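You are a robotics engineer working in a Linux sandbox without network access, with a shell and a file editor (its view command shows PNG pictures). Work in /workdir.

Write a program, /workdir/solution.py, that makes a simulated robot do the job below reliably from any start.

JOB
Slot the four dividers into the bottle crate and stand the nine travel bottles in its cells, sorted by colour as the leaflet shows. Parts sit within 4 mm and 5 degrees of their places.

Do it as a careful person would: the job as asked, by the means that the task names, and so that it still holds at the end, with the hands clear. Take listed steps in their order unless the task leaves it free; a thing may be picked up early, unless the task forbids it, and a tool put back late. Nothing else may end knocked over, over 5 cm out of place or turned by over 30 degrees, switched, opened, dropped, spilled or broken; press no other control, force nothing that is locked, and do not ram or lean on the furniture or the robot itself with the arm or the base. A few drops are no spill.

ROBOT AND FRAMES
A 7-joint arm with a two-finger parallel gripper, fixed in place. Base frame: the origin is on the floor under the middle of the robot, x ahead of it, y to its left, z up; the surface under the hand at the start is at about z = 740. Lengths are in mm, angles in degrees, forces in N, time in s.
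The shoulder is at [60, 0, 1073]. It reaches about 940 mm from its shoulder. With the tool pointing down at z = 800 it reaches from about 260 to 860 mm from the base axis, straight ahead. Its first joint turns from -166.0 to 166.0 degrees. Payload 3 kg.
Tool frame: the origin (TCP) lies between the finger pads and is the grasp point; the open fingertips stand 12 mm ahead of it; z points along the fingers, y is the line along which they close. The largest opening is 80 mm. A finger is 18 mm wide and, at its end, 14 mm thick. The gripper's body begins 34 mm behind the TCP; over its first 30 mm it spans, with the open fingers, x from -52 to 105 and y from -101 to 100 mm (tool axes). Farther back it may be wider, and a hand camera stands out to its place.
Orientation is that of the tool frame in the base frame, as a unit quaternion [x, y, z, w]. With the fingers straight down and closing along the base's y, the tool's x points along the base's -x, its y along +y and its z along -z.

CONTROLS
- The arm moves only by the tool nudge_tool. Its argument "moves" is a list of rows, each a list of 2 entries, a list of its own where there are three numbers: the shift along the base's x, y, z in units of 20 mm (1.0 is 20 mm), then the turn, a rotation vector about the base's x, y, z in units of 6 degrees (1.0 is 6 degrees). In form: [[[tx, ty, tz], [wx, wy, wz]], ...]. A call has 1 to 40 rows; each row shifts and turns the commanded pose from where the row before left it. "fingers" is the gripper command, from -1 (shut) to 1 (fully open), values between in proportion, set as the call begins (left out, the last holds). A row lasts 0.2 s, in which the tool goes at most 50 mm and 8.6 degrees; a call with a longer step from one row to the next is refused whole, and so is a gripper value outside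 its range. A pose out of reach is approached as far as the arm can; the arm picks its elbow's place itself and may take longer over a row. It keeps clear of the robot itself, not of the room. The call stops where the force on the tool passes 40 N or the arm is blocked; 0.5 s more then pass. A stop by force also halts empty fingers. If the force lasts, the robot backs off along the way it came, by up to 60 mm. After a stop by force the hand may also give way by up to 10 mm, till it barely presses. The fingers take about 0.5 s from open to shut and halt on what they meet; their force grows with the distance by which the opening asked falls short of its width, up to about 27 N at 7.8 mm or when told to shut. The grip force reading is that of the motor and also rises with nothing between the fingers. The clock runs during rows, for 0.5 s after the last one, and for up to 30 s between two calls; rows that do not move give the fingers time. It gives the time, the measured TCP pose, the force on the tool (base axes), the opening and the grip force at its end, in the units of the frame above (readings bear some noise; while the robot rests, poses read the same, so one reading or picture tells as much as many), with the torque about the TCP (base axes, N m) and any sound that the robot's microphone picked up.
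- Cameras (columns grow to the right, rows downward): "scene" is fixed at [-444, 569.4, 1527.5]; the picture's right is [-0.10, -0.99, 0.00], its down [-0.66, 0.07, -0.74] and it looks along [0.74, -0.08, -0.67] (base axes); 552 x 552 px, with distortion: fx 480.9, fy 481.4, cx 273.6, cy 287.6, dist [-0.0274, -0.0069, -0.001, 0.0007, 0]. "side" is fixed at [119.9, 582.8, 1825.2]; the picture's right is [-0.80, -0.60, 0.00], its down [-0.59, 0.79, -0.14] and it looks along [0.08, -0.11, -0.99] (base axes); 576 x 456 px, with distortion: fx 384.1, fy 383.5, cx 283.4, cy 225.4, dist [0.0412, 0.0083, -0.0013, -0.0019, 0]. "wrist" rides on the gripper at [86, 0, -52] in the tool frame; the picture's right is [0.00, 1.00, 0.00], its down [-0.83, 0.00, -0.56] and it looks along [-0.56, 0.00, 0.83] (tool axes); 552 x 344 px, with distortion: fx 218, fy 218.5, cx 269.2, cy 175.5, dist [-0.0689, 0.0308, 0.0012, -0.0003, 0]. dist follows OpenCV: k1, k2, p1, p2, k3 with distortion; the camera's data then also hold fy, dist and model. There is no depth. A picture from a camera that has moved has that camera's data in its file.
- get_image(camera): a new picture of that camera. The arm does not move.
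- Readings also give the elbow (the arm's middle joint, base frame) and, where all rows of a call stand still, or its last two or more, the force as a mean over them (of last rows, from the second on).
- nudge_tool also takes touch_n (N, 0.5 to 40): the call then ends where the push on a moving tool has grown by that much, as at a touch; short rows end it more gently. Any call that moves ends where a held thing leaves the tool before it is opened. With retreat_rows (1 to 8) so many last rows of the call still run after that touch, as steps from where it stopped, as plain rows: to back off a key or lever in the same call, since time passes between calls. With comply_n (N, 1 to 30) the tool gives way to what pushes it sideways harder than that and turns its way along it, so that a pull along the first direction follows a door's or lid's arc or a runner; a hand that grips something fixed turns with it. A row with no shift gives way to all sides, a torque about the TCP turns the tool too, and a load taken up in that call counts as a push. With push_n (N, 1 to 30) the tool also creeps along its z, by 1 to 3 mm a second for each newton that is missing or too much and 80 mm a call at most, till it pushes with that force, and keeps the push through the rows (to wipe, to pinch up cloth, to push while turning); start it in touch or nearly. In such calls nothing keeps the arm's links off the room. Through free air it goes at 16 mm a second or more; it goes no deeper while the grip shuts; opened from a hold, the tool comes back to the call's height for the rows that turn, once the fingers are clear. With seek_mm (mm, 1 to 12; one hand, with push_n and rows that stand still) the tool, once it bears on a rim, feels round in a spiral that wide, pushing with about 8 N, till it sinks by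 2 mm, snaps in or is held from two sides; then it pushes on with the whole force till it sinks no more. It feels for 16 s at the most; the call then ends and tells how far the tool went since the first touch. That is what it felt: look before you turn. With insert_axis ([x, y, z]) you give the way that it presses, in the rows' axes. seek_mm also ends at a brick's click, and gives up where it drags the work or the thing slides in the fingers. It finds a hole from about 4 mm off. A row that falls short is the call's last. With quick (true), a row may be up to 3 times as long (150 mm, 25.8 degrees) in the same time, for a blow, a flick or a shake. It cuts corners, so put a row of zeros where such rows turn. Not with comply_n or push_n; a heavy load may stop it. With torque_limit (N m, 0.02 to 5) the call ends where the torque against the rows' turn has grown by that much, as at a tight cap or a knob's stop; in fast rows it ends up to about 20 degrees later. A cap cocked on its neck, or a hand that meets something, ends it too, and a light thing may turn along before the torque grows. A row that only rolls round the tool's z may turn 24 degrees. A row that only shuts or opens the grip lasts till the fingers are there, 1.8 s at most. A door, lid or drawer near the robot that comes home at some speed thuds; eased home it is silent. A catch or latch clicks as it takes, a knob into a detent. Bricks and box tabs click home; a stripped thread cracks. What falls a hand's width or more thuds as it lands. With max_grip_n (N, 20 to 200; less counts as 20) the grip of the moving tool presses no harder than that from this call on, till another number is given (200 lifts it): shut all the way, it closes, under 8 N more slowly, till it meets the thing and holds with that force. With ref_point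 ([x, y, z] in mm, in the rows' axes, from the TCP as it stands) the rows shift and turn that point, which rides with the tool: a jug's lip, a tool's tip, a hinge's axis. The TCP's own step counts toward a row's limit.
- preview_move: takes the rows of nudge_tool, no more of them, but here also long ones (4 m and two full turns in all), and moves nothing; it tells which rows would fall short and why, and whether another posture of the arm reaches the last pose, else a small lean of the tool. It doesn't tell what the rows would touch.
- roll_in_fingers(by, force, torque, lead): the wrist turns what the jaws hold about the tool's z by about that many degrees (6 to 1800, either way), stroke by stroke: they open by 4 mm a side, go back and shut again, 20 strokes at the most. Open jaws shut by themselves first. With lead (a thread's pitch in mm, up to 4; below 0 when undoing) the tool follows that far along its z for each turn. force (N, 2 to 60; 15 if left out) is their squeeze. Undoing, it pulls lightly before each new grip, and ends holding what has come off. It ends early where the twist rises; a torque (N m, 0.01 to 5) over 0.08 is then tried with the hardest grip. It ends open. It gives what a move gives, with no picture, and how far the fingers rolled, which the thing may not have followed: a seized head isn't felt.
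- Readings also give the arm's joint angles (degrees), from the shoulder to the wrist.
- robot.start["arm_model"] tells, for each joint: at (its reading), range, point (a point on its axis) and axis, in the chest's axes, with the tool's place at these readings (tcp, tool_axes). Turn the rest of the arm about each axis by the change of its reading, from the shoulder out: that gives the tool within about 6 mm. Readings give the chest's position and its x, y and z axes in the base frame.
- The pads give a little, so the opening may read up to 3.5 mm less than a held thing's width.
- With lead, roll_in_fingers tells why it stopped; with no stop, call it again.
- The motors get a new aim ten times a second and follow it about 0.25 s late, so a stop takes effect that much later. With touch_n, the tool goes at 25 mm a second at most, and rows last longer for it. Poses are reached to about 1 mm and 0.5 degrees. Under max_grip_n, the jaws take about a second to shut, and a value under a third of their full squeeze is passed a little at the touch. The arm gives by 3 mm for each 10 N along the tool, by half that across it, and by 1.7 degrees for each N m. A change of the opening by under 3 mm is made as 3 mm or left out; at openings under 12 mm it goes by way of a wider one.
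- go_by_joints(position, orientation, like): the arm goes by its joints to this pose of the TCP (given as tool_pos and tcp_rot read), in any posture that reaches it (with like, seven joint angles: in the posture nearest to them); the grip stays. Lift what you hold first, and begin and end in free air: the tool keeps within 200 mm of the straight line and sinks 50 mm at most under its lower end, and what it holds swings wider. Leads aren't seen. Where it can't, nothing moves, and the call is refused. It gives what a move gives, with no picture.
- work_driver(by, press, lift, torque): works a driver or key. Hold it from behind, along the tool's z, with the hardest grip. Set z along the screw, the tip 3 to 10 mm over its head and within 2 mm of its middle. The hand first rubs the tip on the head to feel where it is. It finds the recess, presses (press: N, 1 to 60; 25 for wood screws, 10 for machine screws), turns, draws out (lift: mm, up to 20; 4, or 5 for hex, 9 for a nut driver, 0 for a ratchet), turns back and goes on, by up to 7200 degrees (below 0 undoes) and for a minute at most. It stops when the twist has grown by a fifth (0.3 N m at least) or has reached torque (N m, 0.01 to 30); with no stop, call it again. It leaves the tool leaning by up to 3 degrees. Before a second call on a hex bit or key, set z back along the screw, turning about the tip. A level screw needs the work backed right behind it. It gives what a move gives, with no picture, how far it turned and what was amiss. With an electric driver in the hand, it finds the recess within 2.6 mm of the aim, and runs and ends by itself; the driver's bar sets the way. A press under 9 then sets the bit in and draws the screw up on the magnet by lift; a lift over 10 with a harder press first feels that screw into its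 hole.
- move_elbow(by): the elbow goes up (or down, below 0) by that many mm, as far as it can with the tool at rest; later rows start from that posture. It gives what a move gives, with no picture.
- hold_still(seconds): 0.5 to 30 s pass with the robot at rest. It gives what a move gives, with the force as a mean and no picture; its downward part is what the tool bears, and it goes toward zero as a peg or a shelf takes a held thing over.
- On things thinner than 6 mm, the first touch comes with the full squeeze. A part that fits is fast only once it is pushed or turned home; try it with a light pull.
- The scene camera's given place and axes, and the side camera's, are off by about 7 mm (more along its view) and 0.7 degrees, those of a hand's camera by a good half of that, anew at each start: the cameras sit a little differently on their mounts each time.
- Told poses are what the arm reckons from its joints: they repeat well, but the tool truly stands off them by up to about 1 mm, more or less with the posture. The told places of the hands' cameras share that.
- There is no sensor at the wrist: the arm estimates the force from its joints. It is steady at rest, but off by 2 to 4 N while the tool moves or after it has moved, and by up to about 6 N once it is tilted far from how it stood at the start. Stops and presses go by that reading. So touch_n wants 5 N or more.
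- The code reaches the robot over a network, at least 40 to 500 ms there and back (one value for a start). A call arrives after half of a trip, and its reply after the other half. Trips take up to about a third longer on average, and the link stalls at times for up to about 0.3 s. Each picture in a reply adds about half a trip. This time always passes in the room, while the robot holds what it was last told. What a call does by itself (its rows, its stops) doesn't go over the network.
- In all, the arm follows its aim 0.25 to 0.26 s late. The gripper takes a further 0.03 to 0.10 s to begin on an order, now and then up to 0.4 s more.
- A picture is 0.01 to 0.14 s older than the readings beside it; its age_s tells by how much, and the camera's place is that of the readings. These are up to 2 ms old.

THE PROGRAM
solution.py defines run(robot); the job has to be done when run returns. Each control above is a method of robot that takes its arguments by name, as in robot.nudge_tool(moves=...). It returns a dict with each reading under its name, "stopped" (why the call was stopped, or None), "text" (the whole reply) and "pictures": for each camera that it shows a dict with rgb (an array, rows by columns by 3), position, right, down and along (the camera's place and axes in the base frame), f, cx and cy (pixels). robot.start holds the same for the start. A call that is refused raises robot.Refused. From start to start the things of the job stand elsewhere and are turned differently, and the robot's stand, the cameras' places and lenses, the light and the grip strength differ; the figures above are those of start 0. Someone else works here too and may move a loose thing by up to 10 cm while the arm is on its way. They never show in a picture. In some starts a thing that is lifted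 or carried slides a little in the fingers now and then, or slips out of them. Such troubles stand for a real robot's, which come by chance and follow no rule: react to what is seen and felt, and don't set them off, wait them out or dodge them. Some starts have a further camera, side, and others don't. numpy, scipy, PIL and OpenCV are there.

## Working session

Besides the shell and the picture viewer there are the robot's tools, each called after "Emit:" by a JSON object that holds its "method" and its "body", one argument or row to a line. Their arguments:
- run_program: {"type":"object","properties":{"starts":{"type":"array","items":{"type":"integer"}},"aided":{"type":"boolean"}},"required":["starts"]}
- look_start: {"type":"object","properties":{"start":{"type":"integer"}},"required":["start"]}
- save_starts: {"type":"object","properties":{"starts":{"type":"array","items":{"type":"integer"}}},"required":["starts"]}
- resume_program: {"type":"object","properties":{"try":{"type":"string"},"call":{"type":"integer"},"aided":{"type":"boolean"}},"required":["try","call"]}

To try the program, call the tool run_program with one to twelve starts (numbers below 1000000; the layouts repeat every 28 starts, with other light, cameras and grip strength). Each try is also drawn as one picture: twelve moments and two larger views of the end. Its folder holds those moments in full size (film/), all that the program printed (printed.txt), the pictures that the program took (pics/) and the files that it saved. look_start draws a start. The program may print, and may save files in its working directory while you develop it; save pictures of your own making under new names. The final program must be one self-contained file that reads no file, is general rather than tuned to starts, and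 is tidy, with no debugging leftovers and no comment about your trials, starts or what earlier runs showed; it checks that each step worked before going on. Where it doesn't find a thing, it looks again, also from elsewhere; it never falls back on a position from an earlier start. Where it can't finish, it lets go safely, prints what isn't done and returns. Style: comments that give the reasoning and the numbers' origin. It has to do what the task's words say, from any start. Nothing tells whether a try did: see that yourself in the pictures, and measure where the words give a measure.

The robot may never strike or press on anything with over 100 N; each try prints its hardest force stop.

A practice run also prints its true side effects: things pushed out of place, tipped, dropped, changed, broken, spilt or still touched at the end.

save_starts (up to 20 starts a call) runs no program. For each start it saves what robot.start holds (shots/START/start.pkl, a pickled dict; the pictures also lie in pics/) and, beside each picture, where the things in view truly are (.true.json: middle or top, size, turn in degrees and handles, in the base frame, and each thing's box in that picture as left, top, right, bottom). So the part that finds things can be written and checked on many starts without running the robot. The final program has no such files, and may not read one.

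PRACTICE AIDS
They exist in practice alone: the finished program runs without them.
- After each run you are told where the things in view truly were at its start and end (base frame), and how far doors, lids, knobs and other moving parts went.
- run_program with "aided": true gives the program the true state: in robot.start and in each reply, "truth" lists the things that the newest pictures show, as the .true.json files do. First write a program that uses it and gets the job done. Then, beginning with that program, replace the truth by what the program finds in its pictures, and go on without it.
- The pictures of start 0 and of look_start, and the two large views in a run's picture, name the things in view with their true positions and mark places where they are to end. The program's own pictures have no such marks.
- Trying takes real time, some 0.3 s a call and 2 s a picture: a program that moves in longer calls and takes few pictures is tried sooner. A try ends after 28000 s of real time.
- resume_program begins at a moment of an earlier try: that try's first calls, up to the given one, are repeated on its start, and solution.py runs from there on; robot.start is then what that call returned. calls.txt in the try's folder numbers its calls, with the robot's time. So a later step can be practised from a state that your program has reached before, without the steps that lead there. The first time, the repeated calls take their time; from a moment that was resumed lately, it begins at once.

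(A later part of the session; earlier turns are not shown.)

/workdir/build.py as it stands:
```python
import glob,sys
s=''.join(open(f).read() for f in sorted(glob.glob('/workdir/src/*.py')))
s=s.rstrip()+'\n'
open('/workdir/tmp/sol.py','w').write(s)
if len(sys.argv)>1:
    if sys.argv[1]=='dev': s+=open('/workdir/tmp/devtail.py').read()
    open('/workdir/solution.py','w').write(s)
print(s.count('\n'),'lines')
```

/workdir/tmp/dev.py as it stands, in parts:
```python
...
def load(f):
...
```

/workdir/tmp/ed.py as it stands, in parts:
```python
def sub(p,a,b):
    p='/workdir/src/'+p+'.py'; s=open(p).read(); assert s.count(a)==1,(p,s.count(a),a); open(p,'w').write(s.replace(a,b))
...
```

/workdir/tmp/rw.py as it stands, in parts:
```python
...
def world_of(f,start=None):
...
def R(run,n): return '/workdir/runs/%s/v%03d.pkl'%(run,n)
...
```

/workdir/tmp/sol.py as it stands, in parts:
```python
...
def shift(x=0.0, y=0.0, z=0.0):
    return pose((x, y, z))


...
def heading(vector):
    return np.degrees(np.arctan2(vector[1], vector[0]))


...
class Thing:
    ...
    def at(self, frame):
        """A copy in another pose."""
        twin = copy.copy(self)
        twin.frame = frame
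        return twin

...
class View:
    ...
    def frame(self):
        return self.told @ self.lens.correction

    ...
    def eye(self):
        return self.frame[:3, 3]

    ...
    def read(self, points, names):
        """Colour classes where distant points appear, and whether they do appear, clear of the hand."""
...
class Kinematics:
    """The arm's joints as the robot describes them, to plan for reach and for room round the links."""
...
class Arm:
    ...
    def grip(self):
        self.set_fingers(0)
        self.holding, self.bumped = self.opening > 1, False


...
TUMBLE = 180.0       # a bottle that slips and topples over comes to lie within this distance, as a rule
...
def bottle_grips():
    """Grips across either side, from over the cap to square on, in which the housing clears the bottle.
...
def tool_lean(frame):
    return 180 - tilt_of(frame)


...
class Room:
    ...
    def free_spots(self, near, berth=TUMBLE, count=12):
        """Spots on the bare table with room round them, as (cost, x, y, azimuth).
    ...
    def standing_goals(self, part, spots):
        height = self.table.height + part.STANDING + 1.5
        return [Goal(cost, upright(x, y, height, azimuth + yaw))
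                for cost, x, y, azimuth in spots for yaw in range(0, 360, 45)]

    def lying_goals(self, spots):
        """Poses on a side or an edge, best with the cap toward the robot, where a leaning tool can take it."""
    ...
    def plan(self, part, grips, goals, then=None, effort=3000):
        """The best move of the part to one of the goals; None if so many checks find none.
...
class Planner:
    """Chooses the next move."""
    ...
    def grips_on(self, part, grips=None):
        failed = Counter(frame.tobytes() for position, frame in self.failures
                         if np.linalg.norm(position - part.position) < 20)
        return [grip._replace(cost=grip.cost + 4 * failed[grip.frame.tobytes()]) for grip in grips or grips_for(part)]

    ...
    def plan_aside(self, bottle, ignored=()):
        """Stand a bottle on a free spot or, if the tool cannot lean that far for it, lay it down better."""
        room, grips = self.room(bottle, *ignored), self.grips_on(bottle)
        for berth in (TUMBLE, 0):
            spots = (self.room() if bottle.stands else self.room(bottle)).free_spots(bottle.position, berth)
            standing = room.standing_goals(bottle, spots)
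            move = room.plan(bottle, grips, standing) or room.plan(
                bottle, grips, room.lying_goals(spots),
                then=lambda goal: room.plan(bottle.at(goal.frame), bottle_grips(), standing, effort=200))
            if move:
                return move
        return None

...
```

```bash
cd /workdir && cat tmp/sm.py && cat tmp/v6.py && ls runs | tail -30 && grep -n "MOVE\|PRINT\|grip \|!stop\|INJECT" runs/037_start16/trace.txt | cut -c1-200 | head -120
```

```text
"""compact summary of runs: one token per move, troubles spelled out"""
import sys,re,glob
for pat in sys.argv[1:]:
  for d in sorted(glob.glob('/workdir/runs/'+pat+'*')):
    out=[]; cells={}
    for l in open(d+'/trace.txt'):
        c=re.search(r' c(\d+) ',l); c=c and c.group(1)
        if ' MOVE ' in l:
            m=re.search(r"\) (\w+) \[.*?\] tilt (\d+) grip .* w (\d+) .*lean (\S+) -> (None|\('\w+', (-?\d)\)).*tilt (\d+) d(\d+)",l)
            k,t,w,le,pl,row,t2,dr=m.groups()
            out.append('%s%s%s%s%s'%(k[0],row if row else '~' if w=='0' else '*' if int(t2)<8 else '_','x' if 44<int(w)<51 else 'E' if w=='70' else '','(t%s)'%t if int(t)>8 else '','d'+dr if int(dr)>2 else ''))
        elif 'NOMOVE' in l: out.append('NOMOVE')
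        elif 'PRINT' in l and 'no way was' not in l and 'injected' not in l: out.append('\n     c%s[%s]'%(c,l.split('PRINT ')[1].replace('Looking again: ','').replace('is no longer where it was','GONE').replace('the part slipped out of the fingers','SLIP').strip()[:70]))
        elif 'surveyed' in l:
            m=re.search(r'to v(\d+) (\{.*?\}).*boards (\d) (\w+) (.*)',l); out.append('<v%s%s%s%s%s>'%(m[1],m[2].replace('{}',''),'' if m[3]=='2' else ' b'+m[3],'' if m[4]=='True' else ' NOLEAF',re.sub(r"[()'\[\], ]|ink|eal|range",'',m[5]).join('  ').rstrip()))
        elif 'refused' in l: out.append('REFUSED')
        elif '! nudge' in l: out.append('!' if 'TOUCH' in l else '\n     c%s!!%s'%(c,l.split('nudge_tool')[1][:50]))
        elif '! go_by' in l: out.append('!!go')
        elif ' held ' in l:
            v=[float(x) for x in re.search(r'd \[(.*?)\]',l)[1].split()]
            if max(map(abs,v[:3]))>4 or max(map(abs,v[3:]))>4: out.append('slid(c%s %.0f,%.0f,r%.0f,%.0f)'%(c,v[0],v[2],v[4],v[5]))
        elif 'CELL' in l:
            m=re.search(r"CELL \('(\w)\w+', (-?\d)\) \((\S+),(\S+)\) yaw (\S+)",l); cells[m[1]+m[2]]=((float(m[3])**2+float(m[4])**2)**.5,abs(float(m[5])))
        elif 'Traceback' in l: out.append('CRASH')
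        elif ' END' in l: out.append('END %ss'%l.split()[0])
    print(d.split('/')[-1],' '.join(out),'| off %.1f yaw %.1f'%tuple(max(v[i] for v in cells.values()) for i in (0,1)) if cells else '')
"""RUN:view[:kind] -> three nearest earlier views of the fallen divider(s)"""
from rw import *
ims=[];L=[]
for a in sys.argv[1:]:
    run,n=a.split(':')[:2]; n=int(n); run=glob.glob('/workdir/runs/'+run.replace('_','_start'))[0].split('/')[-1]
    w,d=world_of(R(run,n))
    P=[q for q in w.loose if isinstance(q,Divider) and not (q.stands and w.on_board(q))]
    for p in P:
        o=inverse(w.crate.frame)@p.frame
        print(a,p.kind,'in crate frame: middle',apply(o,(0,0,-35)).round(1),'x',o[:3,0],'normal',o[:3,1],'up',o[:3,2])
    c=P[0].skin.mean(0)
    V={k:view_of(R(run,k),w.lens) for k in range(max(0,n-14),n+2) if glob.glob(R(run,k))}
    best=sorted((k for k in V if V[k].sees(c[None])[1][0]),key=lambda k:np.linalg.norm(V[k].eye-c))[:3]
    for k in best:
        v=V[k]; ims.append(crop(v,draw(v,P,2),c,(105,85),2)); L.append('%s %d'%(a,k))
mont(ims,3,1,'a.png',L)
030_start459
031_start466
032_start476
032_start479
032_start483
032_start485
032_start487
032_start492
032_start494
032_start501
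033_start504
033_start505
033_start506
033_start507
033_start508
033_start509
033_start510
033_start511
033_start512
033_start513
034_start511
034_start512
035_start512
036_start512
037_start12
037_start16
037_start2
037_start21
037_start25
037_start7
3: 119  121 c56 MOVE ('long', 1) teal [487. 565. 754.] tilt 91 grip [  0.   0. -28.] w 52 open 70 lean 2/0 -> None [480. 520. 756.] tilt 89 d1
8: 131  155 c66    grip 50.8 [ 0.1 -0.1 -0.5]
11: 146  179 c80 MOVE ('long', 1) teal [480. 521. 755.] tilt 90 grip [0. 0. 0.] w 52 open 70 lean 0/0 -> None [480. 520. 756.] tilt 89 d1
16: 155  206 c89    grip 49.9 [-0.5  1.  -0.9]
19: 169  223 c100 MOVE ('long', 1) teal [480. 520. 755.] tilt 90 grip [0. 0. 0.] w 52 open 70 lean 0/0 -> None [480. 520. 756.] tilt 89 d1
24: 178  250 c109    grip 49.9 [-1.3 -0.3  0.8]
27: 192  268 c120 MOVE ('long', 1) teal [480. 520. 755.] tilt 90 grip [0. 0. 0.] w 52 open 70 lean 0/0 -> None [480. 520. 756.] tilt 89 d1
32: 201  296 c129    grip 49.9 [ 1.4  0.2 -0.4]
35: 212  313 c140 MOVE ('long', 1) teal [480. 521. 755.] tilt 90 grip [0. 0. 0.] w 52 open 70 lean 0/0 -> None [480. 520. 756.] tilt 89 d1
40: 221  340 c149    grip 49.9 [0.  0.6 0.3]
43: 232  358 c160 MOVE ('long', 1) teal [481. 521. 755.] tilt 90 grip [0. 0. 0.] w 52 open 70 lean 0/0 -> None [480. 520. 756.] tilt 89 d1
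48: 241  385 c169    grip 49.9 [-1.1 -0.7  2.5]
51: 252  402 c180 MOVE ('long', 1) teal [480. 520. 755.] tilt 90 grip [0. 0. 0.] w 52 open 70 lean 0/0 -> None [480. 520. 756.] tilt 89 d1
56: 261  429 c189    grip 49.9 [0.2 1.1 1.7]
59: 273  447 c200 MOVE ('long', 1) teal [480. 520. 755.] tilt 90 grip [0. 0. 0.] w 52 open 70 lean 0/0 -> None [480. 520. 756.] tilt 89 d1
62: 279  466 c206 PRINT Looking again: a teal bottle is no longer where it was.
65: 318  517 c238 MOVE ('long', 1) orange [628. 460. 756.] tilt 90 grip [0. 0. 0.] w 52 open 70 lean 1/0 -> None [620. 440. 756.] tilt 89 d1
70: 331  563 c248    grip 49.9 [-0.3  1.4  0.8]
73: 357  593 c265 MOVE ('long', 1) orange [381. 386. 797.] tilt 42 grip [ 0.  0. 44.] w 52 open 70 lean 27/14 -> None [460. 460. 808.] tilt 0 d1
78: 366  624 c274    grip 48.8 [ 0.7  2.2 -0.2]
81: 401  646 c286 MOVE ('long', 1) orange [621. 440. 756.] tilt 89 grip [0. 0. 0.] w 52 open 70 lean 0/0 -> None [620.  80. 756.] tilt 89 d1
86: 414  693 c295    grip 49.9 [ 0.5  0.6 -1.3]
89: 994  724 c306 MOVE ('long', 1) long [ 73. 817. 818.] tilt 0 grip [-40.   0. -22.] w 3 open 21 lean 0/0 -> ('long', 1) [300. 471. 819.] tilt 0 d0
94:1010  781 c316    grip 2.7 [-0.5 -0.1 -0.6]
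95:1017  790 c320 PRINT INJECT over
96:1018  792 c321 PRINT Looking again: injected.
99:1072  840 c353 MOVE ('long', 1) long [247. 429. 776.] tilt 89 grip [-85.  16. -35.] w 70 open 79 lean 15/0 -> None [374. 247. 884.] tilt 89 d1
105:1090  900 c365    grip 68.9 [ 0.5 -1.4 10.5]
108:1558  922 c377 MOVE ('long', 1) long [ 80. 744. 818.] tilt 0 grip [-15.   0. -22.] w 3 open 21 lean 0/0 -> ('long', 1) [300. 471. 819.] tilt 0 d0
113:1573  977 c386    grip 2.7 [-0.5  0.3  0.1]
130:1623 1019 c407 MOVE ('long', -1) teal [424. 593. 754.] tilt 90 grip [ 3. 30. -0.] w 0 open 0 lean 0/0 -> None [396. 583. 754.] tilt 90 d0
139:1677 1122 c451 MOVE ('long', -1) teal [398. 582. 755.] tilt 90 grip [  0.   0. -28.] w 52 open 69 lean 0/0 -> None [360. 620. 756.] tilt 89 d1
144:1690 1167 c461    grip 50.8 [-0.3  1.1 -0.1]
147:1707 1196 c476 MOVE ('long', -1) teal [361. 620. 755.] tilt 89 grip [-1.  6. 51.] w 52 open 60 lean 44/45 -> None [400. 580. 808.] tilt 0 d1
152:1718 1225 c485    grip 48.4 [-1.   2.1 -1.3]
155:1730 1249 c498 MOVE ('long', -1) long [376. 248. 883.] tilt 90 grip [-40.   0. -22.] w 3 open 12 lean 90/0 -> ('long', -1) [272. 443. 819.] tilt 0 d0
160:1739 1273 c507    grip 2.7 [-1.6 -2.7  2.5]
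161:1747 1283 c511 PRINT INJECT over
162:1747 1285 c512 PRINT Looking again: injected.
165:1886 1406 c574 MOVE ('long', -1) long [303. 470. 820.] tilt 37 grip [82.  0. -7.] w 3 open 23 lean 12/0 -> None [200. 620. 811.] tilt 0 d1
170:1902 1461 c583    grip 4.2 [0.1 2.1 1. ]
173:1919 1481 c589 PRINT Looking again: the long divider met something on its way down.
176:2047 1596 c623    grip 2.6 [0.5 1.  0. ]
199:2095 1645 c648 MOVE ('long', -1) pink [703. 320. 754.] tilt 90 grip [-1.  5.  0.] w 52 open 60 lean 1/0 -> None [280. 500. 756.] tilt 89 d1
204:2107 1685 c658    grip 49.9 [-0.4  0.2  0.4]
207:2129 1716 c669 MOVE ('long', -1) long [635. 434. 774.] tilt 93 grip [ -2.  15. -35.] w 70 open 79 lean 7/8 -> None [611. 197. 884.] tilt 89 d1
212:2155 1741 c675 MOVE ('long', -1) teal [594. 227. 814.] tilt 0 grip [ 0.  0. 44.] w 30 open 48 lean 0/0 -> None [360. 400. 808.] tilt 0 d1
217:2168 1783 c685    grip 28.2 [0.  0.  1.5]
220:2178 1803 c696 PRINT Not in place: long divider, short divider, short divider, pink bottle, pink bottle, pink bottle, teal bottle, teal bottle, teal bottle, orange bottle, orange bottle, orange bo
```

```bash
cd /workdir && sed -n 1,22p runs/037_start16/trace.txt | cut -c1-260; sed -n 58,66p runs/037_start16/trace.txt | cut -c1-260; cat tmp/plan.py; cat tmp/rw.py; ls runs | grep -E "start(16|44|72|296|324|352|408|436|464|492)$"
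```

```text
   0    0 c0 survey from v0
 116  121 c56 surveyed to v21 {} [ 9. 31. 53. 75. 97.] table 739.8 boards 2 True [('pink', 90), ('teal', 92), ('orange', 90), ('orange', 43)]
 119  121 c56 MOVE ('long', 1) teal [487. 565. 754.] tilt 91 grip [  0.   0. -28.] w 52 open 70 lean 2/0 -> None [480. 520. 756.] tilt 89 d1
 125  134 c60    fit v21 0.98 d [ 2.   0.   0.7 -0.   0.3 -0. ] teal@[485.7 567.3 754.1] tilt92.0 err[ 2.5 -0.8 -0.7] yaw-0.1 ttilt90
 125  134 c60    fit v21 1.00 d [ 0. -0. -0. -0. -0.  0.] teal@[485.7 567.3 754.1] tilt92.0 err[ 2.5 -0.9 -0.7] yaw-0.1 ttilt90
 129  147 c63    fit v22 0.87 d [-0.6  0.1 -0.3 -0.4 -0.1 -0.1] teal@[485.9 566.6 754.2] tilt91.6 err[ 1.9 -0.7 -1. ] yaw-0.1 ttilt90
 129  147 c63    fit v22 0.77 d [-0.1 -0.2 -0.1 -0.1  0.1 -0. ] teal@[485.9 566.5 754.1] tilt91.4 err[ 1.9 -0.9 -1.2] yaw-0.1 ttilt90
 131  155 c66    grip 50.8 [ 0.1 -0.1 -0.5]
 133  157 c67    shortcut 15
 144  179 c80    fit v25 0.85 d [ 0.2 -0.  -1.3  0.9 -0.6  0.4] teal@[479.7 521.3 754.8] tilt90.9 err[-0.8 -0.2 -1.7] yaw-0.5 ttilt90
 146  179 c80 MOVE ('long', 1) teal [480. 521. 755.] tilt 90 grip [0. 0. 0.] w 52 open 70 lean 0/0 -> None [480. 520. 756.] tilt 89 d1
 149  185 c83    fit v26 0.91 d [ 0.8 -0.1  0.3  0.  -0.6  0. ] teal@[480.6 521.4 754.7] tilt90.9 err[ 0.  -0.3 -1.4] yaw-1.1 ttilt90
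 149  185 c83    fit v26 0.88 d [-0.  -0.1 -0.2 -0.  -0.1  0. ] teal@[480.5 521.5 754.6] tilt90.9 err[ 0.  -0.4 -1.6] yaw-1.2 ttilt90
 153  198 c86    fit v27 0.81 d [-0.6  0.1 -0.2  0.   0.5 -0.1] teal@[479.9 521.4 754.8] tilt90.9 err[-0.5 -0.2 -1.6] yaw-0.7 ttilt90
 153  198 c86    fit v27 0.86 d [ 0.   0.2  0.1 -0.1  0.1 -0.1] teal@[480.  521.3 755. ] tilt90.7 err[-0.5 -0.1 -1.6] yaw-0.6 ttilt90
 155  206 c89    grip 49.9 [-0.5  1.  -0.9]
 156  208 c90    shortcut 2
 164  223 c100    fit v30 0.82 d [ 0.5  0.1 -0.1  0.6 -0.  -0. ] teal@[480.4 520.3 754.9] tilt90.6 err[-0.1 -0.1 -1.4] yaw0.1 ttilt90
 169  223 c100 MOVE ('long', 1) teal [480. 520. 755.] tilt 90 grip [0. 0. 0.] w 52 open 70 lean 0/0 -> None [480. 520. 756.] tilt 89 d1
 171  230 c103    fit v31 0.90 d [ 0.2 -0.1 -0.1  0.  -0.5  0. ] teal@[480.5 520.5 754.8] tilt90.7 err[ 0.1 -0.2 -1.6] yaw-0.4 ttilt90
 171  230 c103    fit v31 0.86 d [ 0.  -0.1 -0.   0.   0.   0. ] teal@[480.5 520.5 754.7] tilt90.7 err[ 0.1 -0.3 -1.6] yaw-0.4 ttilt90
 176  243 c106    fit v32 0.84 d [-0.3  0.   0.1  0.1  0.5 -0. ] teal@[480.3 520.3 754.8] tilt90.7 err[-0.2 -0.2 -1.5] yaw0.0 ttilt90
 269  447 c200    fit v55 0.79 d [ 0.4 -0.1 -0.   0.7 -0.   0.1] teal@[480.4 520.2 754.7] tilt90.7 err[-0.2 -0.3 -1.3] yaw0.1 ttilt90
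 273  447 c200 MOVE ('long', 1) teal [480. 520. 755.] tilt 90 grip [0. 0. 0.] w 52 open 70 lean 0/0 -> None [480. 520. 756.] tilt 89 d1
 275  453 c203    fit v56 0.84 d [ 0.7 -0.1 -0.2  0.  -0.5  0. ] teal@[480.9 520.6 754.6] tilt90.7 err[ 0.5 -0.4 -1.5] yaw-0.4 ttilt90
 275  453 c203    fit v56 0.84 d [ 0.  -0.1 -0.   0.   0.  -0. ] teal@[480.9 520.6 754.6] tilt90.7 err[ 0.5 -0.5 -1.6] yaw-0.4 ttilt90
 279  466 c206 PRINT Looking again: a teal bottle is no longer where it was.
 279  466 c206 survey from v58
 314  517 c238 surveyed to v73 {} [ 9. 31. 53. 75. 97.] table 739.8 boards 2 True [('pink', 88), ('orange', 90), ('orange', 43), ('teal', 90)]
 318  517 c238 MOVE ('long', 1) orange [628. 460. 756.] tilt 90 grip [0. 0. 0.] w 52 open 70 lean 1/0 -> None [620. 440. 756.] tilt 89 d1
 325  542 c242    fit v73 0.76 d [1.9 0.  1.4 0.  0.5 0. ] orange@[627.6 462.5 755.5] tilt90.4 err[1.4 0.6 0.6] yaw0.6 ttilt90
from rw import *
def plan_view(w,extra=(),size=700):
    lo,hi=w.table.low-60,w.table.high+60; s=size/max(hi-lo); im=np.full((size,size,3),255,np.uint8)
    px=lambda p:np.c_[(hi[1]-p[:,1])*s,(hi[0]-p[:,0])*s].round().astype(np.int32)
    g=lattice(np.arange(lo[0],hi[0],1/s),np.arange(lo[1],hi[1],4/s)); g=g[w.table.inset(g)>0]
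    for x,y in px(g): im[min(y,size-1),min(x,size-1)]=(150,200,150)
    for t in w.things():
        c=(0,0,255) if isinstance(t,Divider) else (200,0,0) if isinstance(t,Bottle) else (0,100,150)
        cv2.polylines(im,[cv2.convexHull(px(t.skin))],True,c,1)
    for t in extra: cv2.polylines(im,[cv2.convexHull(px(t.skin))],True,(255,0,255),1)
    for r in (300,550,800): cv2.circle(im,tuple(px(np.array([[60.,0]]))[0].tolist()),int(r*s),(180,180,180),1)
    return im
if __name__=='__main__':
    cv2.imwrite('a.png',np.hstack([plan_view(world_of(R(a.split(':')[0],int(a.split(':')[1])))[0]) for a in sys.argv[1:]]))
"""rebuild a world from a saved view"""
from dev import *
START=pickle.load(open('/workdir/shots/12/start.pkl','rb')) if glob.glob('/workdir/shots/12/start.pkl') else None
def world_of(f,start=None):
    d=pickle.load(open(f,'rb')); w=World(); w.lens.__dict__.update(d['lens'])
    for c,k,fr in d['things']:
        if c=='Crate': w.crate=Crate(fr)
        elif c=='Leaflet': w.leaflet=Leaflet(fr)
        elif c=='Board': w.boards.append(Board(fr))
        elif c=='Rack': w.racks.append(Rack(Divider(fr@shift(z=70),'short')))
        else: w.loose.append((Bottle if c=='Bottle' else Divider)(fr,k))
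    for p in list(w.loose):
        for pl in PLACES:
            if pl[0]==p.kind and w.crate and w.sits_in(p,pl): w.loose.remove(p); w.placed[pl]=p; break
    w.table=d.get('table') and Table(d['table'][0])
    if w.table: w.table.height=d['table'][1]
    return w,d
def view_of(f,lens=None):
    d=pickle.load(open(f,'rb'))
    if lens is None: lens=Lens(); lens.__dict__.update(d['lens'])
    v=View(d['pic'],lens,[Hand(d['tool'],d['opening'],False)]); v.raw=d['pic']['rgb']; v.d=d
    return v
def mk(c,k,fr): return {'Crate':Crate,'Leaflet':Leaflet,'Board':Board}[c](fr) if k is None else (Bottle if c=='Bottle' else Divider)(fr,k)
def truth_part(d,kind,near):
    T=[t for t in d['truth'] if kind in t['name']]
    return min(T,key=lambda t:np.linalg.norm(np.array(t['centre'])-near))
def R(run,n): return '/workdir/runs/%s/v%03d.pkl'%(run,n)
def crop(v,im,p,half=(110,110),scale=2):
    c=(v.project(np.array([p],float))[0][0]*scale).astype(int); h=np.array(half)*scale
    c=np.clip(c,h,np.array(im.shape[1::-1])-h); return im[c[1]-h[1]:c[1]+h[1],c[0]-h[0]:c[0]+h[0]]
007_start16
016_start44
029_start464
032_start492
037_start16
```

```bash
cd /workdir && python3 tmp/sm.py 007_start16 016_start44 029_start464 032_start492 | cut -c1-600; ls runs/037_start16 | head; ls shots/16/pics
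```

```text
calls.txt
film
film.png
pics
printed.txt
solution.py
trace.txt
v000.pkl
v001.pkl
v002.pkl
000_scene.json
000_scene.png
000_scene.true.json
000_side.json
000_side.png
000_side.true.json
000_wrist.json
000_wrist.png
000_wrist.true.jsonTraceback (most recent call last):
  File "/workdir/tmp/sm.py", line 6, in <module>
    for l in open(d+'/trace.txt'):
             ~~~~^^^^^^^^^^^^^^^^
FileNotFoundError: [Errno 2] No such file or directory: '/workdir/runs/007_start16/trace.txt'
```

Emit:
{"method": "look_start", "body": {
  "start": 16
}}

```text
t: 0.0
tool_pos: [158.7, 364.6, 1015.3]
tcp_rot: [-0.001, 1.0, -0.001, -0.001]
wrist_force: [0.0, 0.0, 0.0]
ft_torque: [0.0, 0.0, 0.0]
finger_gap: 80.0
grasp_force: 0.1
joint angles: [74.9, -25.8, 0.0, 153.8, 0.1, 52.2, 74.7]
elbow: [43.0, -60.9, 1393.0]
chest position: [-0.0, -0.0, 1073.1]
chest axes: [[1.0, 0.0, 0.0], [0.0, 1.0, 0.0], [0.0, 0.0, 1.0]]
pictures: runs/038_start16/pics/000_scene.png, runs/038_start16/pics/000_wrist.png, runs/038_start16/pics/000_side.png
```

View /workdir/runs/038_start16/pics/000_side.png

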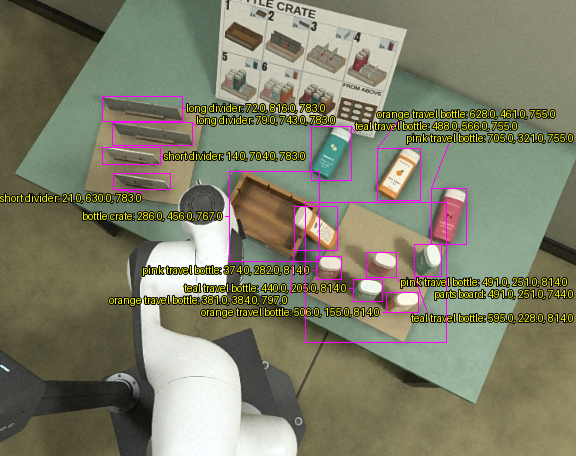

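```bash
cd /workdir && python3 tmp/sm.py 016_start44 029_start464 032_start492 | cut -c1-600; cat tmp/harness.py; cat tmp/devtail.py
```

```text
016_start44 <v17 p91t91o91o43> o*(t43) t_(t90) t*(t91) 
     c94[a teal bottle GONE.] <v41 p91o91t91> t_(t90) ! t*(t91) l1 l-1 s1 s-1 slid(c252 3,5,r-1,0) ! ! ! p1 p-1 p_(t90) p_(t93) 
     c364!! stopped in row 4: the held thing left the tool [] 
     c364[SLIP.] <v120 o91p91> p_(t90) p*(t89) 
     c421!! stopped in row 6: the held thing left the tool [] 
     c421[SLIP.] <v139 o91p91> p_(t90) p*(t89) p0 slid(c500 -1,8,r1,0) t1 t-1 t0x o1 o-1 o_(t90) o*(t90) o0x END 671s | off 1.6 yaw 1.0
029_start464 <v20 p90t91o91o43> t_(t91) t_(t90) t_(t90) t_(t90) t_(t90) o*(t42) t*(t90) l1 
     c214[INJECT 0.25] <v72 p90o91long91> l1 l_E(t91) l-1(t88) s1 
     c354[INJECT 0.75] <v116 p90o91> s1 s-1 
     c430[INJECT 0.50] <v142 p90o91short90> s~(t89) ! <v159 p89o91short90> s_E(t89) ! 
     c520!! stopped in row 6: the held thing left the tool [] 
     c520[SLIP.] <v176 p90o91short90> s~(t89) ! <v193 p90o91short90> s_E(t89) ! 
     c607!! stopped in row 1: the force on the tool passed it 
     c608[the fingers missed the short divider.] <v210 p90o91short90> s_E(t89) 
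     c650!! stopped in row 1: the force on the tool passed it s-1(t89) 
     c694[Not in place: pink bottle, pink bottle, pink bottle, teal bottle, teal] END 842s 
032_start492 <v20 p91t91o91o43> t_(t91) t_(t90) o*(t42) t_(t90) t*(t90) l1 l-1 s1 s-1 p1 p-1 p_(t90) p*(t92) p0 t1 t-1 t0x o1 o-1 o_(t90) o*(t90) o0x END 687s | off 1.5 yaw 2.5
"""dev instrumentation: logs to trace.txt, saves views"""
import time,pickle,traceback,numpy as np,cv2,os
np.set_printoptions(precision=2,suppress=True,linewidth=200)
def install(G):
    Job,Arm,World,Scout,Planner=G['Job'],G['Arm'],G['World'],G['Scout'],G['Planner']; S=dict(t0=time.time(),truth=[],n=0,t=0,job=None,views=[],call=0)
    out=open('trace.txt','w')
    def log(*a): print('%4d %4d c%d'%(time.time()-S['t0'],S['t'],S['call']),*a,file=out,flush=True)
    G['log']=log
    def err(th):
        D=isinstance(th,G['Divider']); name='crate' if isinstance(th,G['Crate']) else getattr(th,'kind',None)
        c=G['apply'](th.frame,(0,0,-35 if D else 27 if name=='crate' else 0))
        T=[t for t in S['truth'] if name and name in t['name']]
        s='%s@%s tilt%.1f'%(name,c.round(1),G['tilt_of'](th.frame))
        if T:
            t=min(T,key=lambda t:np.linalg.norm(c-t['centre']))
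            s+=' err%s yaw%.1f ttilt%s'%(((c-t['centre'])@th.frame[:3,:3]).round(1),G['wrap'](G['heading'](th.frame[:3,0])-t['yaw'],180),t['tilt'])
        return s
    class R:
        def __init__(s,r): s.r=r; s.start=r.start; s.Refused=r.Refused
        def __getattr__(s,k):
            f=getattr(s.r,k)
            def g(**kw):
                S['call']+=1
                try: x=f(**kw)
                except s.r.Refused as e: log('   ! refused',k,str(e)[:80],{a:np.round(b,2) for a,b in kw.items() if a!='moves'},S.get('joints')); raise
                S['t']=x.get('t',S['t']); S['joints']=x.get('joint angles')
                if k=='get_image': S['truth']=x.get('truth',[]); S['pic']=x['pictures']['wrist']
                elif x.get('stopped') or any('reach' in kk or 'sound' in kk for kk in x): log('   !',k,(x.get('stopped') or '').replace('the force on the tool changed by as much as was asked','TOUCH').split(';')[0],[ (kk,x[kk]) for kk in x if 'reach' in kk or 'sound' in kk],x['tool_pos'],x['wrist_force'],x['ft_torque'],x['finger_gap'])
                return x
            return g
    def wrapm(cls,name,before=None,after=None):
        f=getattr(cls,name)
        def g(self,*a,**k):
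            if before: before(self,*a,**k)
            r=f(self,*a,**k)
            if after: after(self,r,*a,**k)
            return r
        setattr(cls,name,g)
    def after_look(j,v,*a,**k):
        v.raw=S['pic']['rgb']; v.n=S['n']; S['n']+=1; S['last']=v
        pickle.dump(dict(pic=S['pic'],tool=j.arm.tool,opening=j.arm.opening,truth=S['truth'],lens=j.world.lens.__dict__,
             things=[(type(t).__name__,getattr(t,'kind',None),t.frame) for t in j.world.things()],
             table=j.world.table and (j.world.table.outline.corners,j.world.table.height),held=j.world.held and (type(j.world.held).__name__,j.world.held.kind,j.world.held.frame)),open('v%03d.pkl'%v.n,'wb'))
    wrapm(Scout,'look',after=after_look)
    wrapm(Scout,'survey',lambda j:log('survey from v%d'%S['n']),lambda j,r:log('surveyed to v%d'%S['n'],dict(+j.world.missing()),np.round(j.azimuths),'table %.1f'%j.world.table.height,'boards',len(j.world.boards),bool(j.world.leaflet),[(p.kind,round(G['tilt_of'](p.frame))) for p in j.world.loose if G['tilt_of'](p.frame)>5]))
    def pm(j,m,place):
        if not m: return log('NOMOVE',place)
        t=m.part.frame@m.grip.frame; u=m.goal.frame@m.grip.held
        log('MOVE',place,m.part.kind,m.part.position.round(),'tilt %d'%G['tilt_of'](m.part.frame),'grip',m.grip.frame[:3,3].round(),'w %d'%m.grip.width,'open %d'%m.opening,'lean %d/%d'%(G['tool_lean'](t),G['tool_lean'](u)),'->',m.goal.place,m.goal.frame[:3,3].round(),'tilt %d'%G['tilt_of'](m.goal.frame),'d%d'%m.goal.drop)
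    wrapm(Planner,'choose',after=pm)
    f0=G['fit']
    def fit(th,views,*a,**k):
        b=th.frame; r=f0(th,views,*a,**k)
        if S.get('quiet'): S['shares'].append(r)
        if 0<len(views)<=3 and hasattr(views[-1],'n') and not S.get('quiet'):
            d=G['inverse'](b)@th.frame
            log('   fit v%d'%views[-1].n,'%.2f'%r,'d',np.r_[d[:3,3],G['rotation_vector'](d)].round(1),err(th))
        return r
    G['fit']=fit
    def lb(j): S['quiet']=True; S['h0']=j.world.grip.held
    def la(j,r):
        S['quiet']=False; d=j.world.grip.held; d=G['inverse'](d)@S['h0']
        log('   held v%d'%r.n,'%.2f/%d'%(max(S['shares']),len(S['shares'])),'d',np.r_[d[:3,3],G['rotation_vector'](d)].round(1),err(j.world.held)); S['shares']=[]
    wrapm(Scout,'look_at_held',lb,la); S['shares']=[]
    wrapm(G['Room'],'shortcut',after=lambda s,r,*a:log('   shortcut',r and len(r)))
    def fin(a,r,reply,target):
        if not r and not reply['stopped']: log('   SHORT',G['gap_between'](a.tool,target),reply['joint angles'],reply['text'][:400].replace('\n',' | '))
    wrapm(Arm,'finish',after=fin)
    wrapm(Arm,'grip',after=lambda a,r:log('   grip',a.opening,a.force))
    wrapm(Arm,'set_fingers',after=lambda a,r,o:None)
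    def am(w,r,place,views):
        F=w.crate.place(*place); T=[t for t in S['truth'] if 'travel' in t['name']]; C=[t for t in S['truth'] if 'crate' in t['name']]; e=''
        if T and C:
            t=min(T,key=lambda t:np.linalg.norm(F[:3,3]-t['centre'])); Fc=G['upright'](*C[0]['centre'],C[0]['yaw']+(0 if abs(G['wrap'](C[0]['yaw']-G['heading'](F[:3,0])))<90 else 180))
            p=G['apply'](G['inverse'](Fc),t['centre']); e='true(%.1f,%.1f) yaw %.1f'%(G['wrap'](p[0],61),G['wrap'](p[1],40),G['wrap'](t['yaw']-C[0]['yaw'],180))
        d=G['inverse'](F)@r; log('   CELL',place,'(%.1f,%.1f) yaw %.1f'%(d[0,3],d[1,3],G['heading'](d[:3,0])),e)
    wrapm(World,'measure',after=am)
    run0=G['run']; pr=print
    def myprint(*a): S['quiet']=False; S['shares']=[]; log('PRINT',*a)
    G['print']=myprint
    def run(robot):
        try: run0(R(robot))
        except BaseException: log(traceback.format_exc()); raise
        log('END')
    G['run']=run
    # practice only: let dividers fall on purpose, to have scenes for the recovery
    if os.path.exists('/workdir/tmp/INJECT'):
        cfg=eval(open('/workdir/tmp/INJECT').read()); carry0=Job.carry; choose0=Planner.choose; N=dict(n=0)
        def carry(j,goal):
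            if 'rng' not in N: N['rng']=np.random.default_rng(int(abs(j.world.crate.position[0])*1000))
            part=j.world.held; N['n']+=1
            if isinstance(part,G['Divider']) and N['n'] in cfg['which']:
                if cfg.get('over'):
                    g=N['rng']; j.scout.go_over(j.planner.room().over(goal.frame@j.world.grip.held)); u=G['shift'](z=float(g.uniform(100,200)))@goal.frame@j.world.grip.held
                    u=u@G['step_pose'](np.r_[g.normal(0,6),g.normal(0,2),0,g.normal(0,1.5),g.normal(0,12),g.normal(0,1.5)]); j.arm.move(u); log('PRINT INJECT over')
                    j.arm.set_fingers(20); raise G['Trouble']('injected')
                f=N['rng'].choice(cfg['f']); j.scout.rise(); a=j.arm.joints; b=j.arm.model.solve(j.planner.room().over(goal.frame@j.world.grip.held),slack=5)
                j.arm.travel(j.arm.model.chain(a+f*(b-a))[0]@G['shift'](z=float(N['rng'].uniform(0,cfg['low'])))); log('PRINT INJECT %.2f'%f)
                j.arm.set_fingers(20); raise G['Trouble']('injected')
            return carry0(j,goal)
        class Done(BaseException): pass
        Job.STEPS=24
        def choose(p,place):
            if place[0] not in G['DIVIDERS']: raise Done
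            return choose0(p,place)
        Job.carry=carry; Planner.choose=choose; work0=Job.work
        def work(j):
            try: work0(j)
            except Done: pass
        Job.work=work


import sys; sys.path.insert(0,'/workdir/tmp')
import harness; harness.install(globals())
```

```bash
cd /workdir && python3 build.py >/dev/null && cd tmp && cat > a45.py <<'E'
from rw import *
import time
run='037_start16'
start=pickle.load(open('/workdir/shots/16/start.pkl','rb')); model=Kinematics(start)
for n in (26,31,36):
    w,d=world_of(R(run,n)); pl=Planner(model,w)
    b=[p for p in w.loose if p.kind=='teal' and not p.stands][0]
    print(n,b.frame.round(3))
    room=pl.room(b)
    for berth in (TUMBLE,0):
        spots=pl.room(b).free_spots(b.position,berth); standing=room.standing_goals(b,spots)
        for dz in (0,0.5,1,1.5,2):
            c=b.at(shift(z=dz)@b.frame)
            t=time.time(); m=room.plan(c,pl.grips_on(b),standing); 
            print(berth,dz,m and (m.grip.frame[:3,3].round(),tool_lean(c.frame@m.grip.frame).round(),m.opening,m.goal.frame[:3,3]),round(time.time()-t,1))
E
python3 a45.py
```

```text
26 [[  0.94  -0.     0.35 479.7 ]
 [  0.35  -0.02  -0.94 521.31]
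 [  0.01   1.    -0.01 754.8 ]
 [  0.     0.     0.     1.  ]]
180.0 0 None 1.4
180.0 0.5 None 0.9
180.0 1 None 0.9
180.0 1.5 None 1.0
180.0 2 None 1.0
0 0 None 1.0
0 0.5 None 1.0
0 1 None 1.0
0 1.5 None 1.0
0 2 None 1.0
31 [[  0.93   0.     0.36 480.4 ]
 [  0.36  -0.01  -0.93 520.31]
 [ -0.     1.    -0.01 754.9 ]
 [  0.     0.     0.     1.  ]]
180.0 0 None 1.0
180.0 0.5 None 1.0
180.0 1 None 1.0
180.0 1.5 None 0.9
180.0 2 (array([ 0.,  6., 41.]), np.float64(46.0), np.float64(61.00000000000023), array([480.  , 520.  , 807.83])) 0.9
0 0 None 0.9
0 0.5 None 0.9
0 1 None 0.9
0 1.5 None 1.0
0 2 (array([ 0.,  6., 41.]), np.float64(46.0), np.float64(61.00000000000023), array([480.  , 520.  , 807.83])) 0.9
36 [[  0.94   0.01   0.35 479.86]
 [  0.35  -0.01  -0.94 520.38]
 [ -0.     1.    -0.01 754.91]
 [  0.     0.     0.     1.  ]]
180.0 0 None 0.9
180.0 0.5 None 0.9
180.0 1 None 1.0
180.0 1.5 (array([ 0.,  6., 41.]), np.float64(46.0), np.float64(61.00000000000023), array([480.  , 520.  , 807.83])) 0.9
180.0 2 (array([ 0.,  6., 41.]), np.float64(46.0), np.float64(61.00000000000023), array([480.  , 520.  , 807.83])) 0.9
0 0 None 0.9
0 0.5 None 0.8
0 1 None 1.0
0 1.5 (array([ 0.,  6., 41.]), np.float64(46.0), np.float64(61.00000000000023), array([480.  , 520.  , 807.83])) 0.8
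0 2 (array([ 0.,  6., 41.]), np.float64(46.0), np.float64(61.00000000000023), array([480.  , 520.  , 807.83])) 0.8
```

```bash
cd /workdir && cat tmp/ed.py && cd tmp && cat > a46.py <<'E'
"""scenes in which a bottle was laid down better: is there still such a move with a margin?"""
from rw import *
import time,re,os
cases=[]
for d in sorted(glob.glob('/workdir/runs/03[0-7]_*')+glob.glob('/workdir/runs/02[6-9]_*')):
    if not os.path.exists(d+'/trace.txt'): continue
    L=open(d+'/trace.txt').read().split('\n')
    for i,l in enumerate(L):
        m=re.search(r"MOVE .*\) (pink|teal|orange) \[(.*?)\] tilt \d+ grip .* w [1-9].* -> None \[.*\] tilt (89|90)",l)
        if m:
            v=next((re.search(r'fit v(\d+)',k) for k in L[i+1:i+3] if 'fit v' in k),None)
            if v and os.path.exists(R(d.split('/')[-1],int(v[1]))): cases.append((d.split('/')[-1],int(v[1]),m[1],np.array(m[2].split(),float)))
print(len(cases))
def aside(pl,bottle,dz):
    room, grips = pl.room(bottle), pl.grips_on(bottle)
    for berth in (TUMBLE, 0):
        spots = pl.room(bottle).free_spots(bottle.position, berth)
        standing = room.standing_goals(bottle, spots)
        move = room.plan(bottle, grips, standing) or room.plan(bottle, grips, room.lying_goals(spots),
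            then=lambda goal: room.plan(bottle.at(shift(z=dz)@goal.frame), bottle_grips(), standing, effort=200))
        if move: return move
for run,n,kind,pos in cases[int(sys.argv[1])::int(sys.argv[2])]:
    lay=int(run.split('start')[1])%28
    f='/workdir/shots/%d/start.pkl'%lay
    if not os.path.exists(f): continue
    model=Kinematics(pickle.load(open(f,'rb')))
    w,d=world_of(R(run,n)); pl=Planner(model,w)
    b=min((p for p in w.loose if p.kind==kind),key=lambda p:np.linalg.norm(p.position-pos))
    o=[]
    for dz in (0,-3):
        t=time.time(); m=aside(pl,b,dz); o.append('%s %.0fs'%(m and (m.goal.frame[:2,3].round().tolist(),round(heading(m.goal.frame[:3,2])),round(m.cost,1)),time.time()-t))
    print(run,n,kind,pos,o,flush=True)
E
(timeout 500 python3 a46.py 0 4 > o1.txt & timeout 500 python3 a46.py 2 4 > o2.txt; wait); cat o1.txt o2.txt
```

```text
def sub(p,a,b):
    p='/workdir/src/'+p+'.py'; s=open(p).read(); assert s.count(a)==1,(p,s.count(a),a); open(p,'w').write(s.replace(a,b))
def between(p,a,b,new):
    p='/workdir/src/'+p+'.py'; s=open(p).read(); i=s.index(a); j=s.index(b,i) if b else len(s); open(p,'w').write(s[:i]+new+s[j:])
49
027_start417 17 teal [595. 503. 758.] ['([580.0, 500.0], 164, np.float64(-1.8)) 5s', '([580.0, 500.0], 164, np.float64(-1.8)) 5s']
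028_start445 20 teal [597. 503. 758.] ['([580.0, 500.0], 164, np.float64(-1.8)) 5s', '([580.0, 500.0], 164, np.float64(-1.8)) 5s']
029_start464 30 teal [481. 520. 755.] ['([480.0, 520.0], -69, np.float64(-4.1)) 2s', '([600.0, 60.0], -144, np.float64(-0.4)) 12s']
029_start466 22 teal [464. 573. 754.] ['([720.0, 400.0], -89, np.float64(2.1)) 8s', '([720.0, 400.0], -89, np.float64(2.1)) 8s']
032_start483 108 pink [ 653. -525.  752.] ['([700.0, -360.0], -119, np.float64(-2.1)) 3s', '([700.0, -360.0], -119, np.float64(-2.1)) 3s']
032_start492 25 teal [478. 519. 754.] ['([480.0, 520.0], 141, np.float64(-3.3)) 3s', '([480.0, 520.0], 141, np.float64(-3.3)) 3s']
032_start494 17 pink [249. 362. 755.] ['([640.0, 160.0], -75, np.float64(-0.6)) 4s', '([640.0, 160.0], -75, np.float64(-0.6)) 4s']
034_start511 122 teal [645.  11. 754.] ['([660.0, -100.0], 111, np.float64(-1.4)) 7s', 'None 14s']
034_start512 181 orange [653. -76. 753.] ['([660.0, -80.0], 142, np.float64(-4.8)) 1s', '([660.0, -80.0], 142, np.float64(-4.8)) 1s']
037_start16 26 teal [480. 521. 755.] ['([480.0, 520.0], -69, np.float64(-4.2)) 2s', '([420.0, 560.0], -33, np.float64(-2.3)) 7s']
037_start16 46 teal [481. 521. 755.] ['([480.0, 520.0], -69, np.float64(-4.2)) 2s', '([620.0, 80.0], -142, np.float64(-0.4)) 13s']
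037_start16 83 orange [621. 440. 756.] ['([620.0, 80.0], -142, np.float64(-0.9)) 9s', '([620.0, 80.0], -142, np.float64(-0.9)) 9s']
037_start25 18 teal [596. 505. 758.] ['([580.0, 500.0], 164, np.float64(-2.0)) 4s', '([580.0, 500.0], 164, np.float64(-2.0)) 4s']
49
027_start417 91 pink [733. 393. 765.] ['([620.0, 80.0], -142, np.float64(-2.6)) 4s', '([620.0, 80.0], -142, np.float64(-2.6)) 4s']
029_start464 20 teal [487. 566. 754.] ['([480.0, 520.0], -69, np.float64(-3.3)) 3s', '([600.0, 60.0], -144, np.float64(0.4)) 13s']
029_start464 40 teal [480. 523. 755.] ['([480.0, 520.0], -69, np.float64(-4.1)) 2s', '([600.0, 60.0], -144, np.float64(-0.4)) 12s']
032_start476 152 teal [427. 237. 763.] ['([620.0, 180.0], 168, np.float64(-3.0)) 1s', '([620.0, 180.0], 168, np.float64(-3.0)) 1s']
032_start485 209 orange [431. 459. 759.] ['([580.0, 460.0], -168, np.float64(-2.6)) 3s', '([580.0, 460.0], -168, np.float64(-2.6)) 3s']
032_start492 93 pink [703. 319. 754.] ['([720.0, 340.0], 147, np.float64(-3.2)) 1s', '([720.0, 340.0], 147, np.float64(-3.2)) 2s']
032_start501 17 teal [596. 501. 758.] ['([580.0, 500.0], 164, np.float64(-1.8)) 5s', '([580.0, 500.0], 164, np.float64(-1.8)) 5s']
034_start511 206 pink [ 654. -524.  753.] ['([700.0, -360.0], -119, np.float64(-2.2)) 3s', '([700.0, -360.0], -119, np.float64(-2.2)) 3s']
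036_start512 149 orange [652. -77. 754.] ['([660.0, -80.0], 142, np.float64(-4.8)) 1s', '([660.0, -80.0], 142, np.float64(-4.8)) 1s']
037_start16 36 teal [480. 520. 755.] ['([480.0, 520.0], -69, np.float64(-4.2)) 3s', '([420.0, 560.0], -33, np.float64(-2.3)) 7s']
037_start16 56 teal [480. 520. 755.] ['([480.0, 520.0], -69, np.float64(-4.2)) 2s', '([620.0, 80.0], -142, np.float64(-0.4)) 13s']
037_start16 204 pink [703. 320. 754.] ['([280.0, 500.0], -144, np.float64(-1.4)) 3s', '([280.0, 500.0], -144, np.float64(-1.4)) 3s']
```

```bash
cd /workdir && cat > tmp/e45.py <<'E'
from ed import *
sub('60_plan','''        """Stand a bottle on a free spot or, if the tool cannot lean that far for it, lay it down better."""
        room, grips = self.room(bottle, *ignored), self.grips_on(bottle)
        for berth in (TUMBLE, 0):
''','''        """Stand a bottle on a free spot or, if the tool cannot lean that far for it, lay it down better.

        From there it must be possible to stand it up, best even if it is seen 3 mm lower than it was let go.
        """
        room, grips = self.room(bottle, *ignored), self.grips_on(bottle)
        for berth, sunk in ((TUMBLE, shift(z=-3)), (0, shift(z=-3)), (0, np.eye(4))):
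''')
sub('60_plan','room.plan(bottle.at(goal.frame), bottle_grips(), standing, effort=200))','room.plan(bottle.at(sunk @ goal.frame), bottle_grips(), standing, effort=200))')
E
cd tmp && python3 e45.py; cd ..; grep -B4 -A4 "force on the tool passed" runs/0[23]*/trace.txt | cut -c1-230 | grep -v " fit " | head -120
```

```text
runs/021_start307/trace.txt- 432  774 c420    ! nudge_tool stopped in row 1: TOUCH [] [491.1, 389.7, 754.8] [-0.1, 0.6, 0.9] [-0.16, 0.25, 0.22] 0.0
runs/021_start307/trace.txt: 433  775 c421    ! nudge_tool stopped in row 4: the force on the tool passed its limit at 40 N (the readings are from after the stop) [] [503.2, 389.2, 755.0] [-0.5, -0.4, 1.2] [-0.16, -0.07, 0.13] 0.0
runs/021_start307/trace.txt- 433  775 c421 survey from v143
runs/021_start307/trace.txt- 460  811 c453 surveyed to v158 {} [-37. -15.   7.  29.  51.] table 739.6 boards 2 True [('short', 91)]
runs/021_start307/trace.txt- 470  811 c453 MOVE ('short', -1) short [484. 421. 742.] tilt 90 grip [  0.  14. -35.] w 0 open 0 lean 0/0 -> None [454. 416. 742.] tilt 90 d0
--
runs/029_start464/trace.txt- 736 1144 c605    ! nudge_tool stopped in row 1: TOUCH [] [199.5, 617.9, 754.4] [0.6, 1.3, 1.3] [-0.12, 0.08, 0.17] 79.8
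runs/029_start464/trace.txt: 737 1146 c607    ! nudge_tool stopped in row 1: the force on the tool passed its limit at 40 N (the readings are from after the stop) [] [199.7, 618.1, 754.4] [0.8, 2.1, 0.4] [-0.13, 0.02, 0.09] 78.8
runs/029_start464/trace.txt- 737 1146 c607    grip 78.8 [0.8 2.1 0.4]
runs/029_start464/trace.txt- 737 1148 c608 PRINT Looking again: the fingers missed the short divider.
runs/029_start464/trace.txt- 737 1148 c608 survey from v195
runs/029_start464/trace.txt- 771 1186 c640 surveyed to v210 {} [10. 32. 54. 76. 98.] table 739.4 boards 2 True [('pink', 90), ('orange', 91), ('short', 90)]
--
runs/029_start464/trace.txt: 795 1237 c650    ! nudge_tool stopped in row 1: the force on the tool passed its limit at 40 N (the readings are from after the stop) [] [204.5, 627.1, 752.4] [-0.7, 1.6, -0.4] [0.06, 0.01, 0.26] 79.0
runs/029_start464/trace.txt- 796 1240 c652    grip 68.9 [-1.3  0.9  7.2]
runs/029_start464/trace.txt- 797 1242 c653    shortcut None
runs/029_start464/trace.txt- 809 1263 c663 MOVE ('short', -1) short [326. 619. 874.] tilt 89 grip [-45.   0. -22.] w 3 open 21 lean 89/0 -> ('short', -1) [265. 478. 819.] tilt 0 d0
--
runs/037_start25/trace.txt- 205  269 c138    ! nudge_tool stopped in row 1: TOUCH [] [379.7, 410.5, 808.0] [1.0, -0.2, 1.3] [-0.07, 0.06, -0.39] 80.1
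runs/037_start25/trace.txt: 206  272 c140    ! nudge_tool stopped in row 1: the force on the tool passed its limit at 40 N (the readings are from after the stop) [] [379.8, 410.4, 807.7] [0.6, 0.2, 2.4] [-0.05, 0.19, -0.32] 72.8
runs/037_start25/trace.txt- 206  272 c140    grip 72.8 [0.6 0.2 2.4]
runs/037_start25/trace.txt- 207  273 c141    shortcut 9
runs/037_start25/trace.txt- 219  289 c152 MOVE ('long', 1) long [159. 848. 818.] tilt 0 grip [-15.   0. -22.] w 3 open 27 lean 17/9 -> ('long', 1) [336. 507. 820.] tilt 0 d0
--
runs/037_start25/trace.txt- 511  581 c383    ! nudge_tool stopped in row 1: TOUCH [] [385.9, 410.8, 808.1] [1.4, 0.8, 0.0] [-0.09, -0.11, -0.46] 80.1
runs/037_start25/trace.txt: 513  584 c385    ! nudge_tool stopped in row 1: the force on the tool passed its limit at 40 N (the readings are from after the stop) [] [386.1, 410.8, 807.7] [1.3, -0.3, 1.9] [-0.18, -0.05, -0.43] 73.9
runs/037_start25/trace.txt- 513  584 c385    grip 73.9 [ 1.3 -0.3  1.9]
runs/037_start25/trace.txt- 513  586 c386    shortcut 9
runs/037_start25/trace.txt- 540  601 c397 MOVE ('long', 1) long [464. 562. 874.] tilt 89 grip [-40.   0. -22.] w 3 open 12 lean 89/0 -> ('long', 1) [337. 507. 820.] tilt 0 d0
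--
runs/037_start25/trace.txt- 604  684 c434    ! nudge_tool stopped in row 1: TOUCH [] [386.3, 412.3, 808.0] [1.5, 0.5, 0.9] [-0.19, 0.09, -0.54] 79.5
runs/037_start25/trace.txt: 605  686 c436    ! nudge_tool stopped in row 1: the force on the tool passed its limit at 40 N (the readings are from after the stop) [] [385.8, 412.1, 808.0] [1.8, -1.4, 2.7] [-0.12, 0.26, -0.41] 75.3
runs/037_start25/trace.txt- 605  686 c436    grip 75.3 [ 1.8 -1.4  2.7]
runs/037_start25/trace.txt- 606  687 c437 PRINT Looking again: the fingers missed the long divider.
runs/037_start25/trace.txt- 606  687 c437 survey from v164
runs/037_start25/trace.txt- 645  715 c463 surveyed to v176 {} [11. 33. 55. 77.] table 740.1 boards 2 True [('pink', 91), ('long', 90), ('long', 90)]
--
runs/037_start25/trace.txt-1260 1295 c713    ! nudge_tool stopped in row 1: TOUCH [] [360.6, 432.2, 806.5] [1.2, 0.2, 2.3] [-0.35, 0.04, -0.43] 80.1
runs/037_start25/trace.txt:1262 1298 c715    ! nudge_tool stopped in row 1: the force on the tool passed its limit at 40 N (the readings are from after the stop) [] [361.6, 434.4, 807.7] [1.5, -0.9, 1.8] [-0.15, 0.0, -0.47] 1.4
runs/037_start25/trace.txt-1262 1298 c715    grip 1.4 [ 1.5 -0.9  1.8]
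runs/037_start25/trace.txt-1263 1299 c716 PRINT Looking again: the fingers missed the long divider.
runs/037_start25/trace.txt-1263 1299 c716 survey from v269
runs/037_start25/trace.txt-1465 1431 c790 surveyed to v305 {'long': 1} [11. 33. 55. 77.] table 740.1 boards 2 True [('pink', 92), ('long', 91)]
--
runs/037_start25/trace.txt-1923 1928 c1027    ! nudge_tool stopped in row 1: TOUCH [] [379.0, 422.4, 810.1] [0.5, -2.2, 1.9] [-0.1, -0.03, -0.62] 78.7
runs/037_start25/trace.txt:1925 1930 c1029    ! nudge_tool stopped in row 1: the force on the tool passed its limit at 40 N (the readings are from after the stop) [] [379.9, 423.4, 810.5] [1.3, -1.3, 2.9] [0.01, 0.09, -0.41] 69.2
runs/037_start25/trace.txt-1925 1930 c1029    grip 69.2 [ 1.3 -1.3  2.9]
runs/037_start25/trace.txt-1925 1932 c1030    shortcut 7
runs/037_start25/trace.txt-1933 1947 c1041 MOVE ('long', 1) long [497. 135. 882.] tilt 90 grip [-40.   0. -22.] w 3 open 21 lean 90/10 -> ('long', 1) [329. 494. 820.] tilt 0 d0
```

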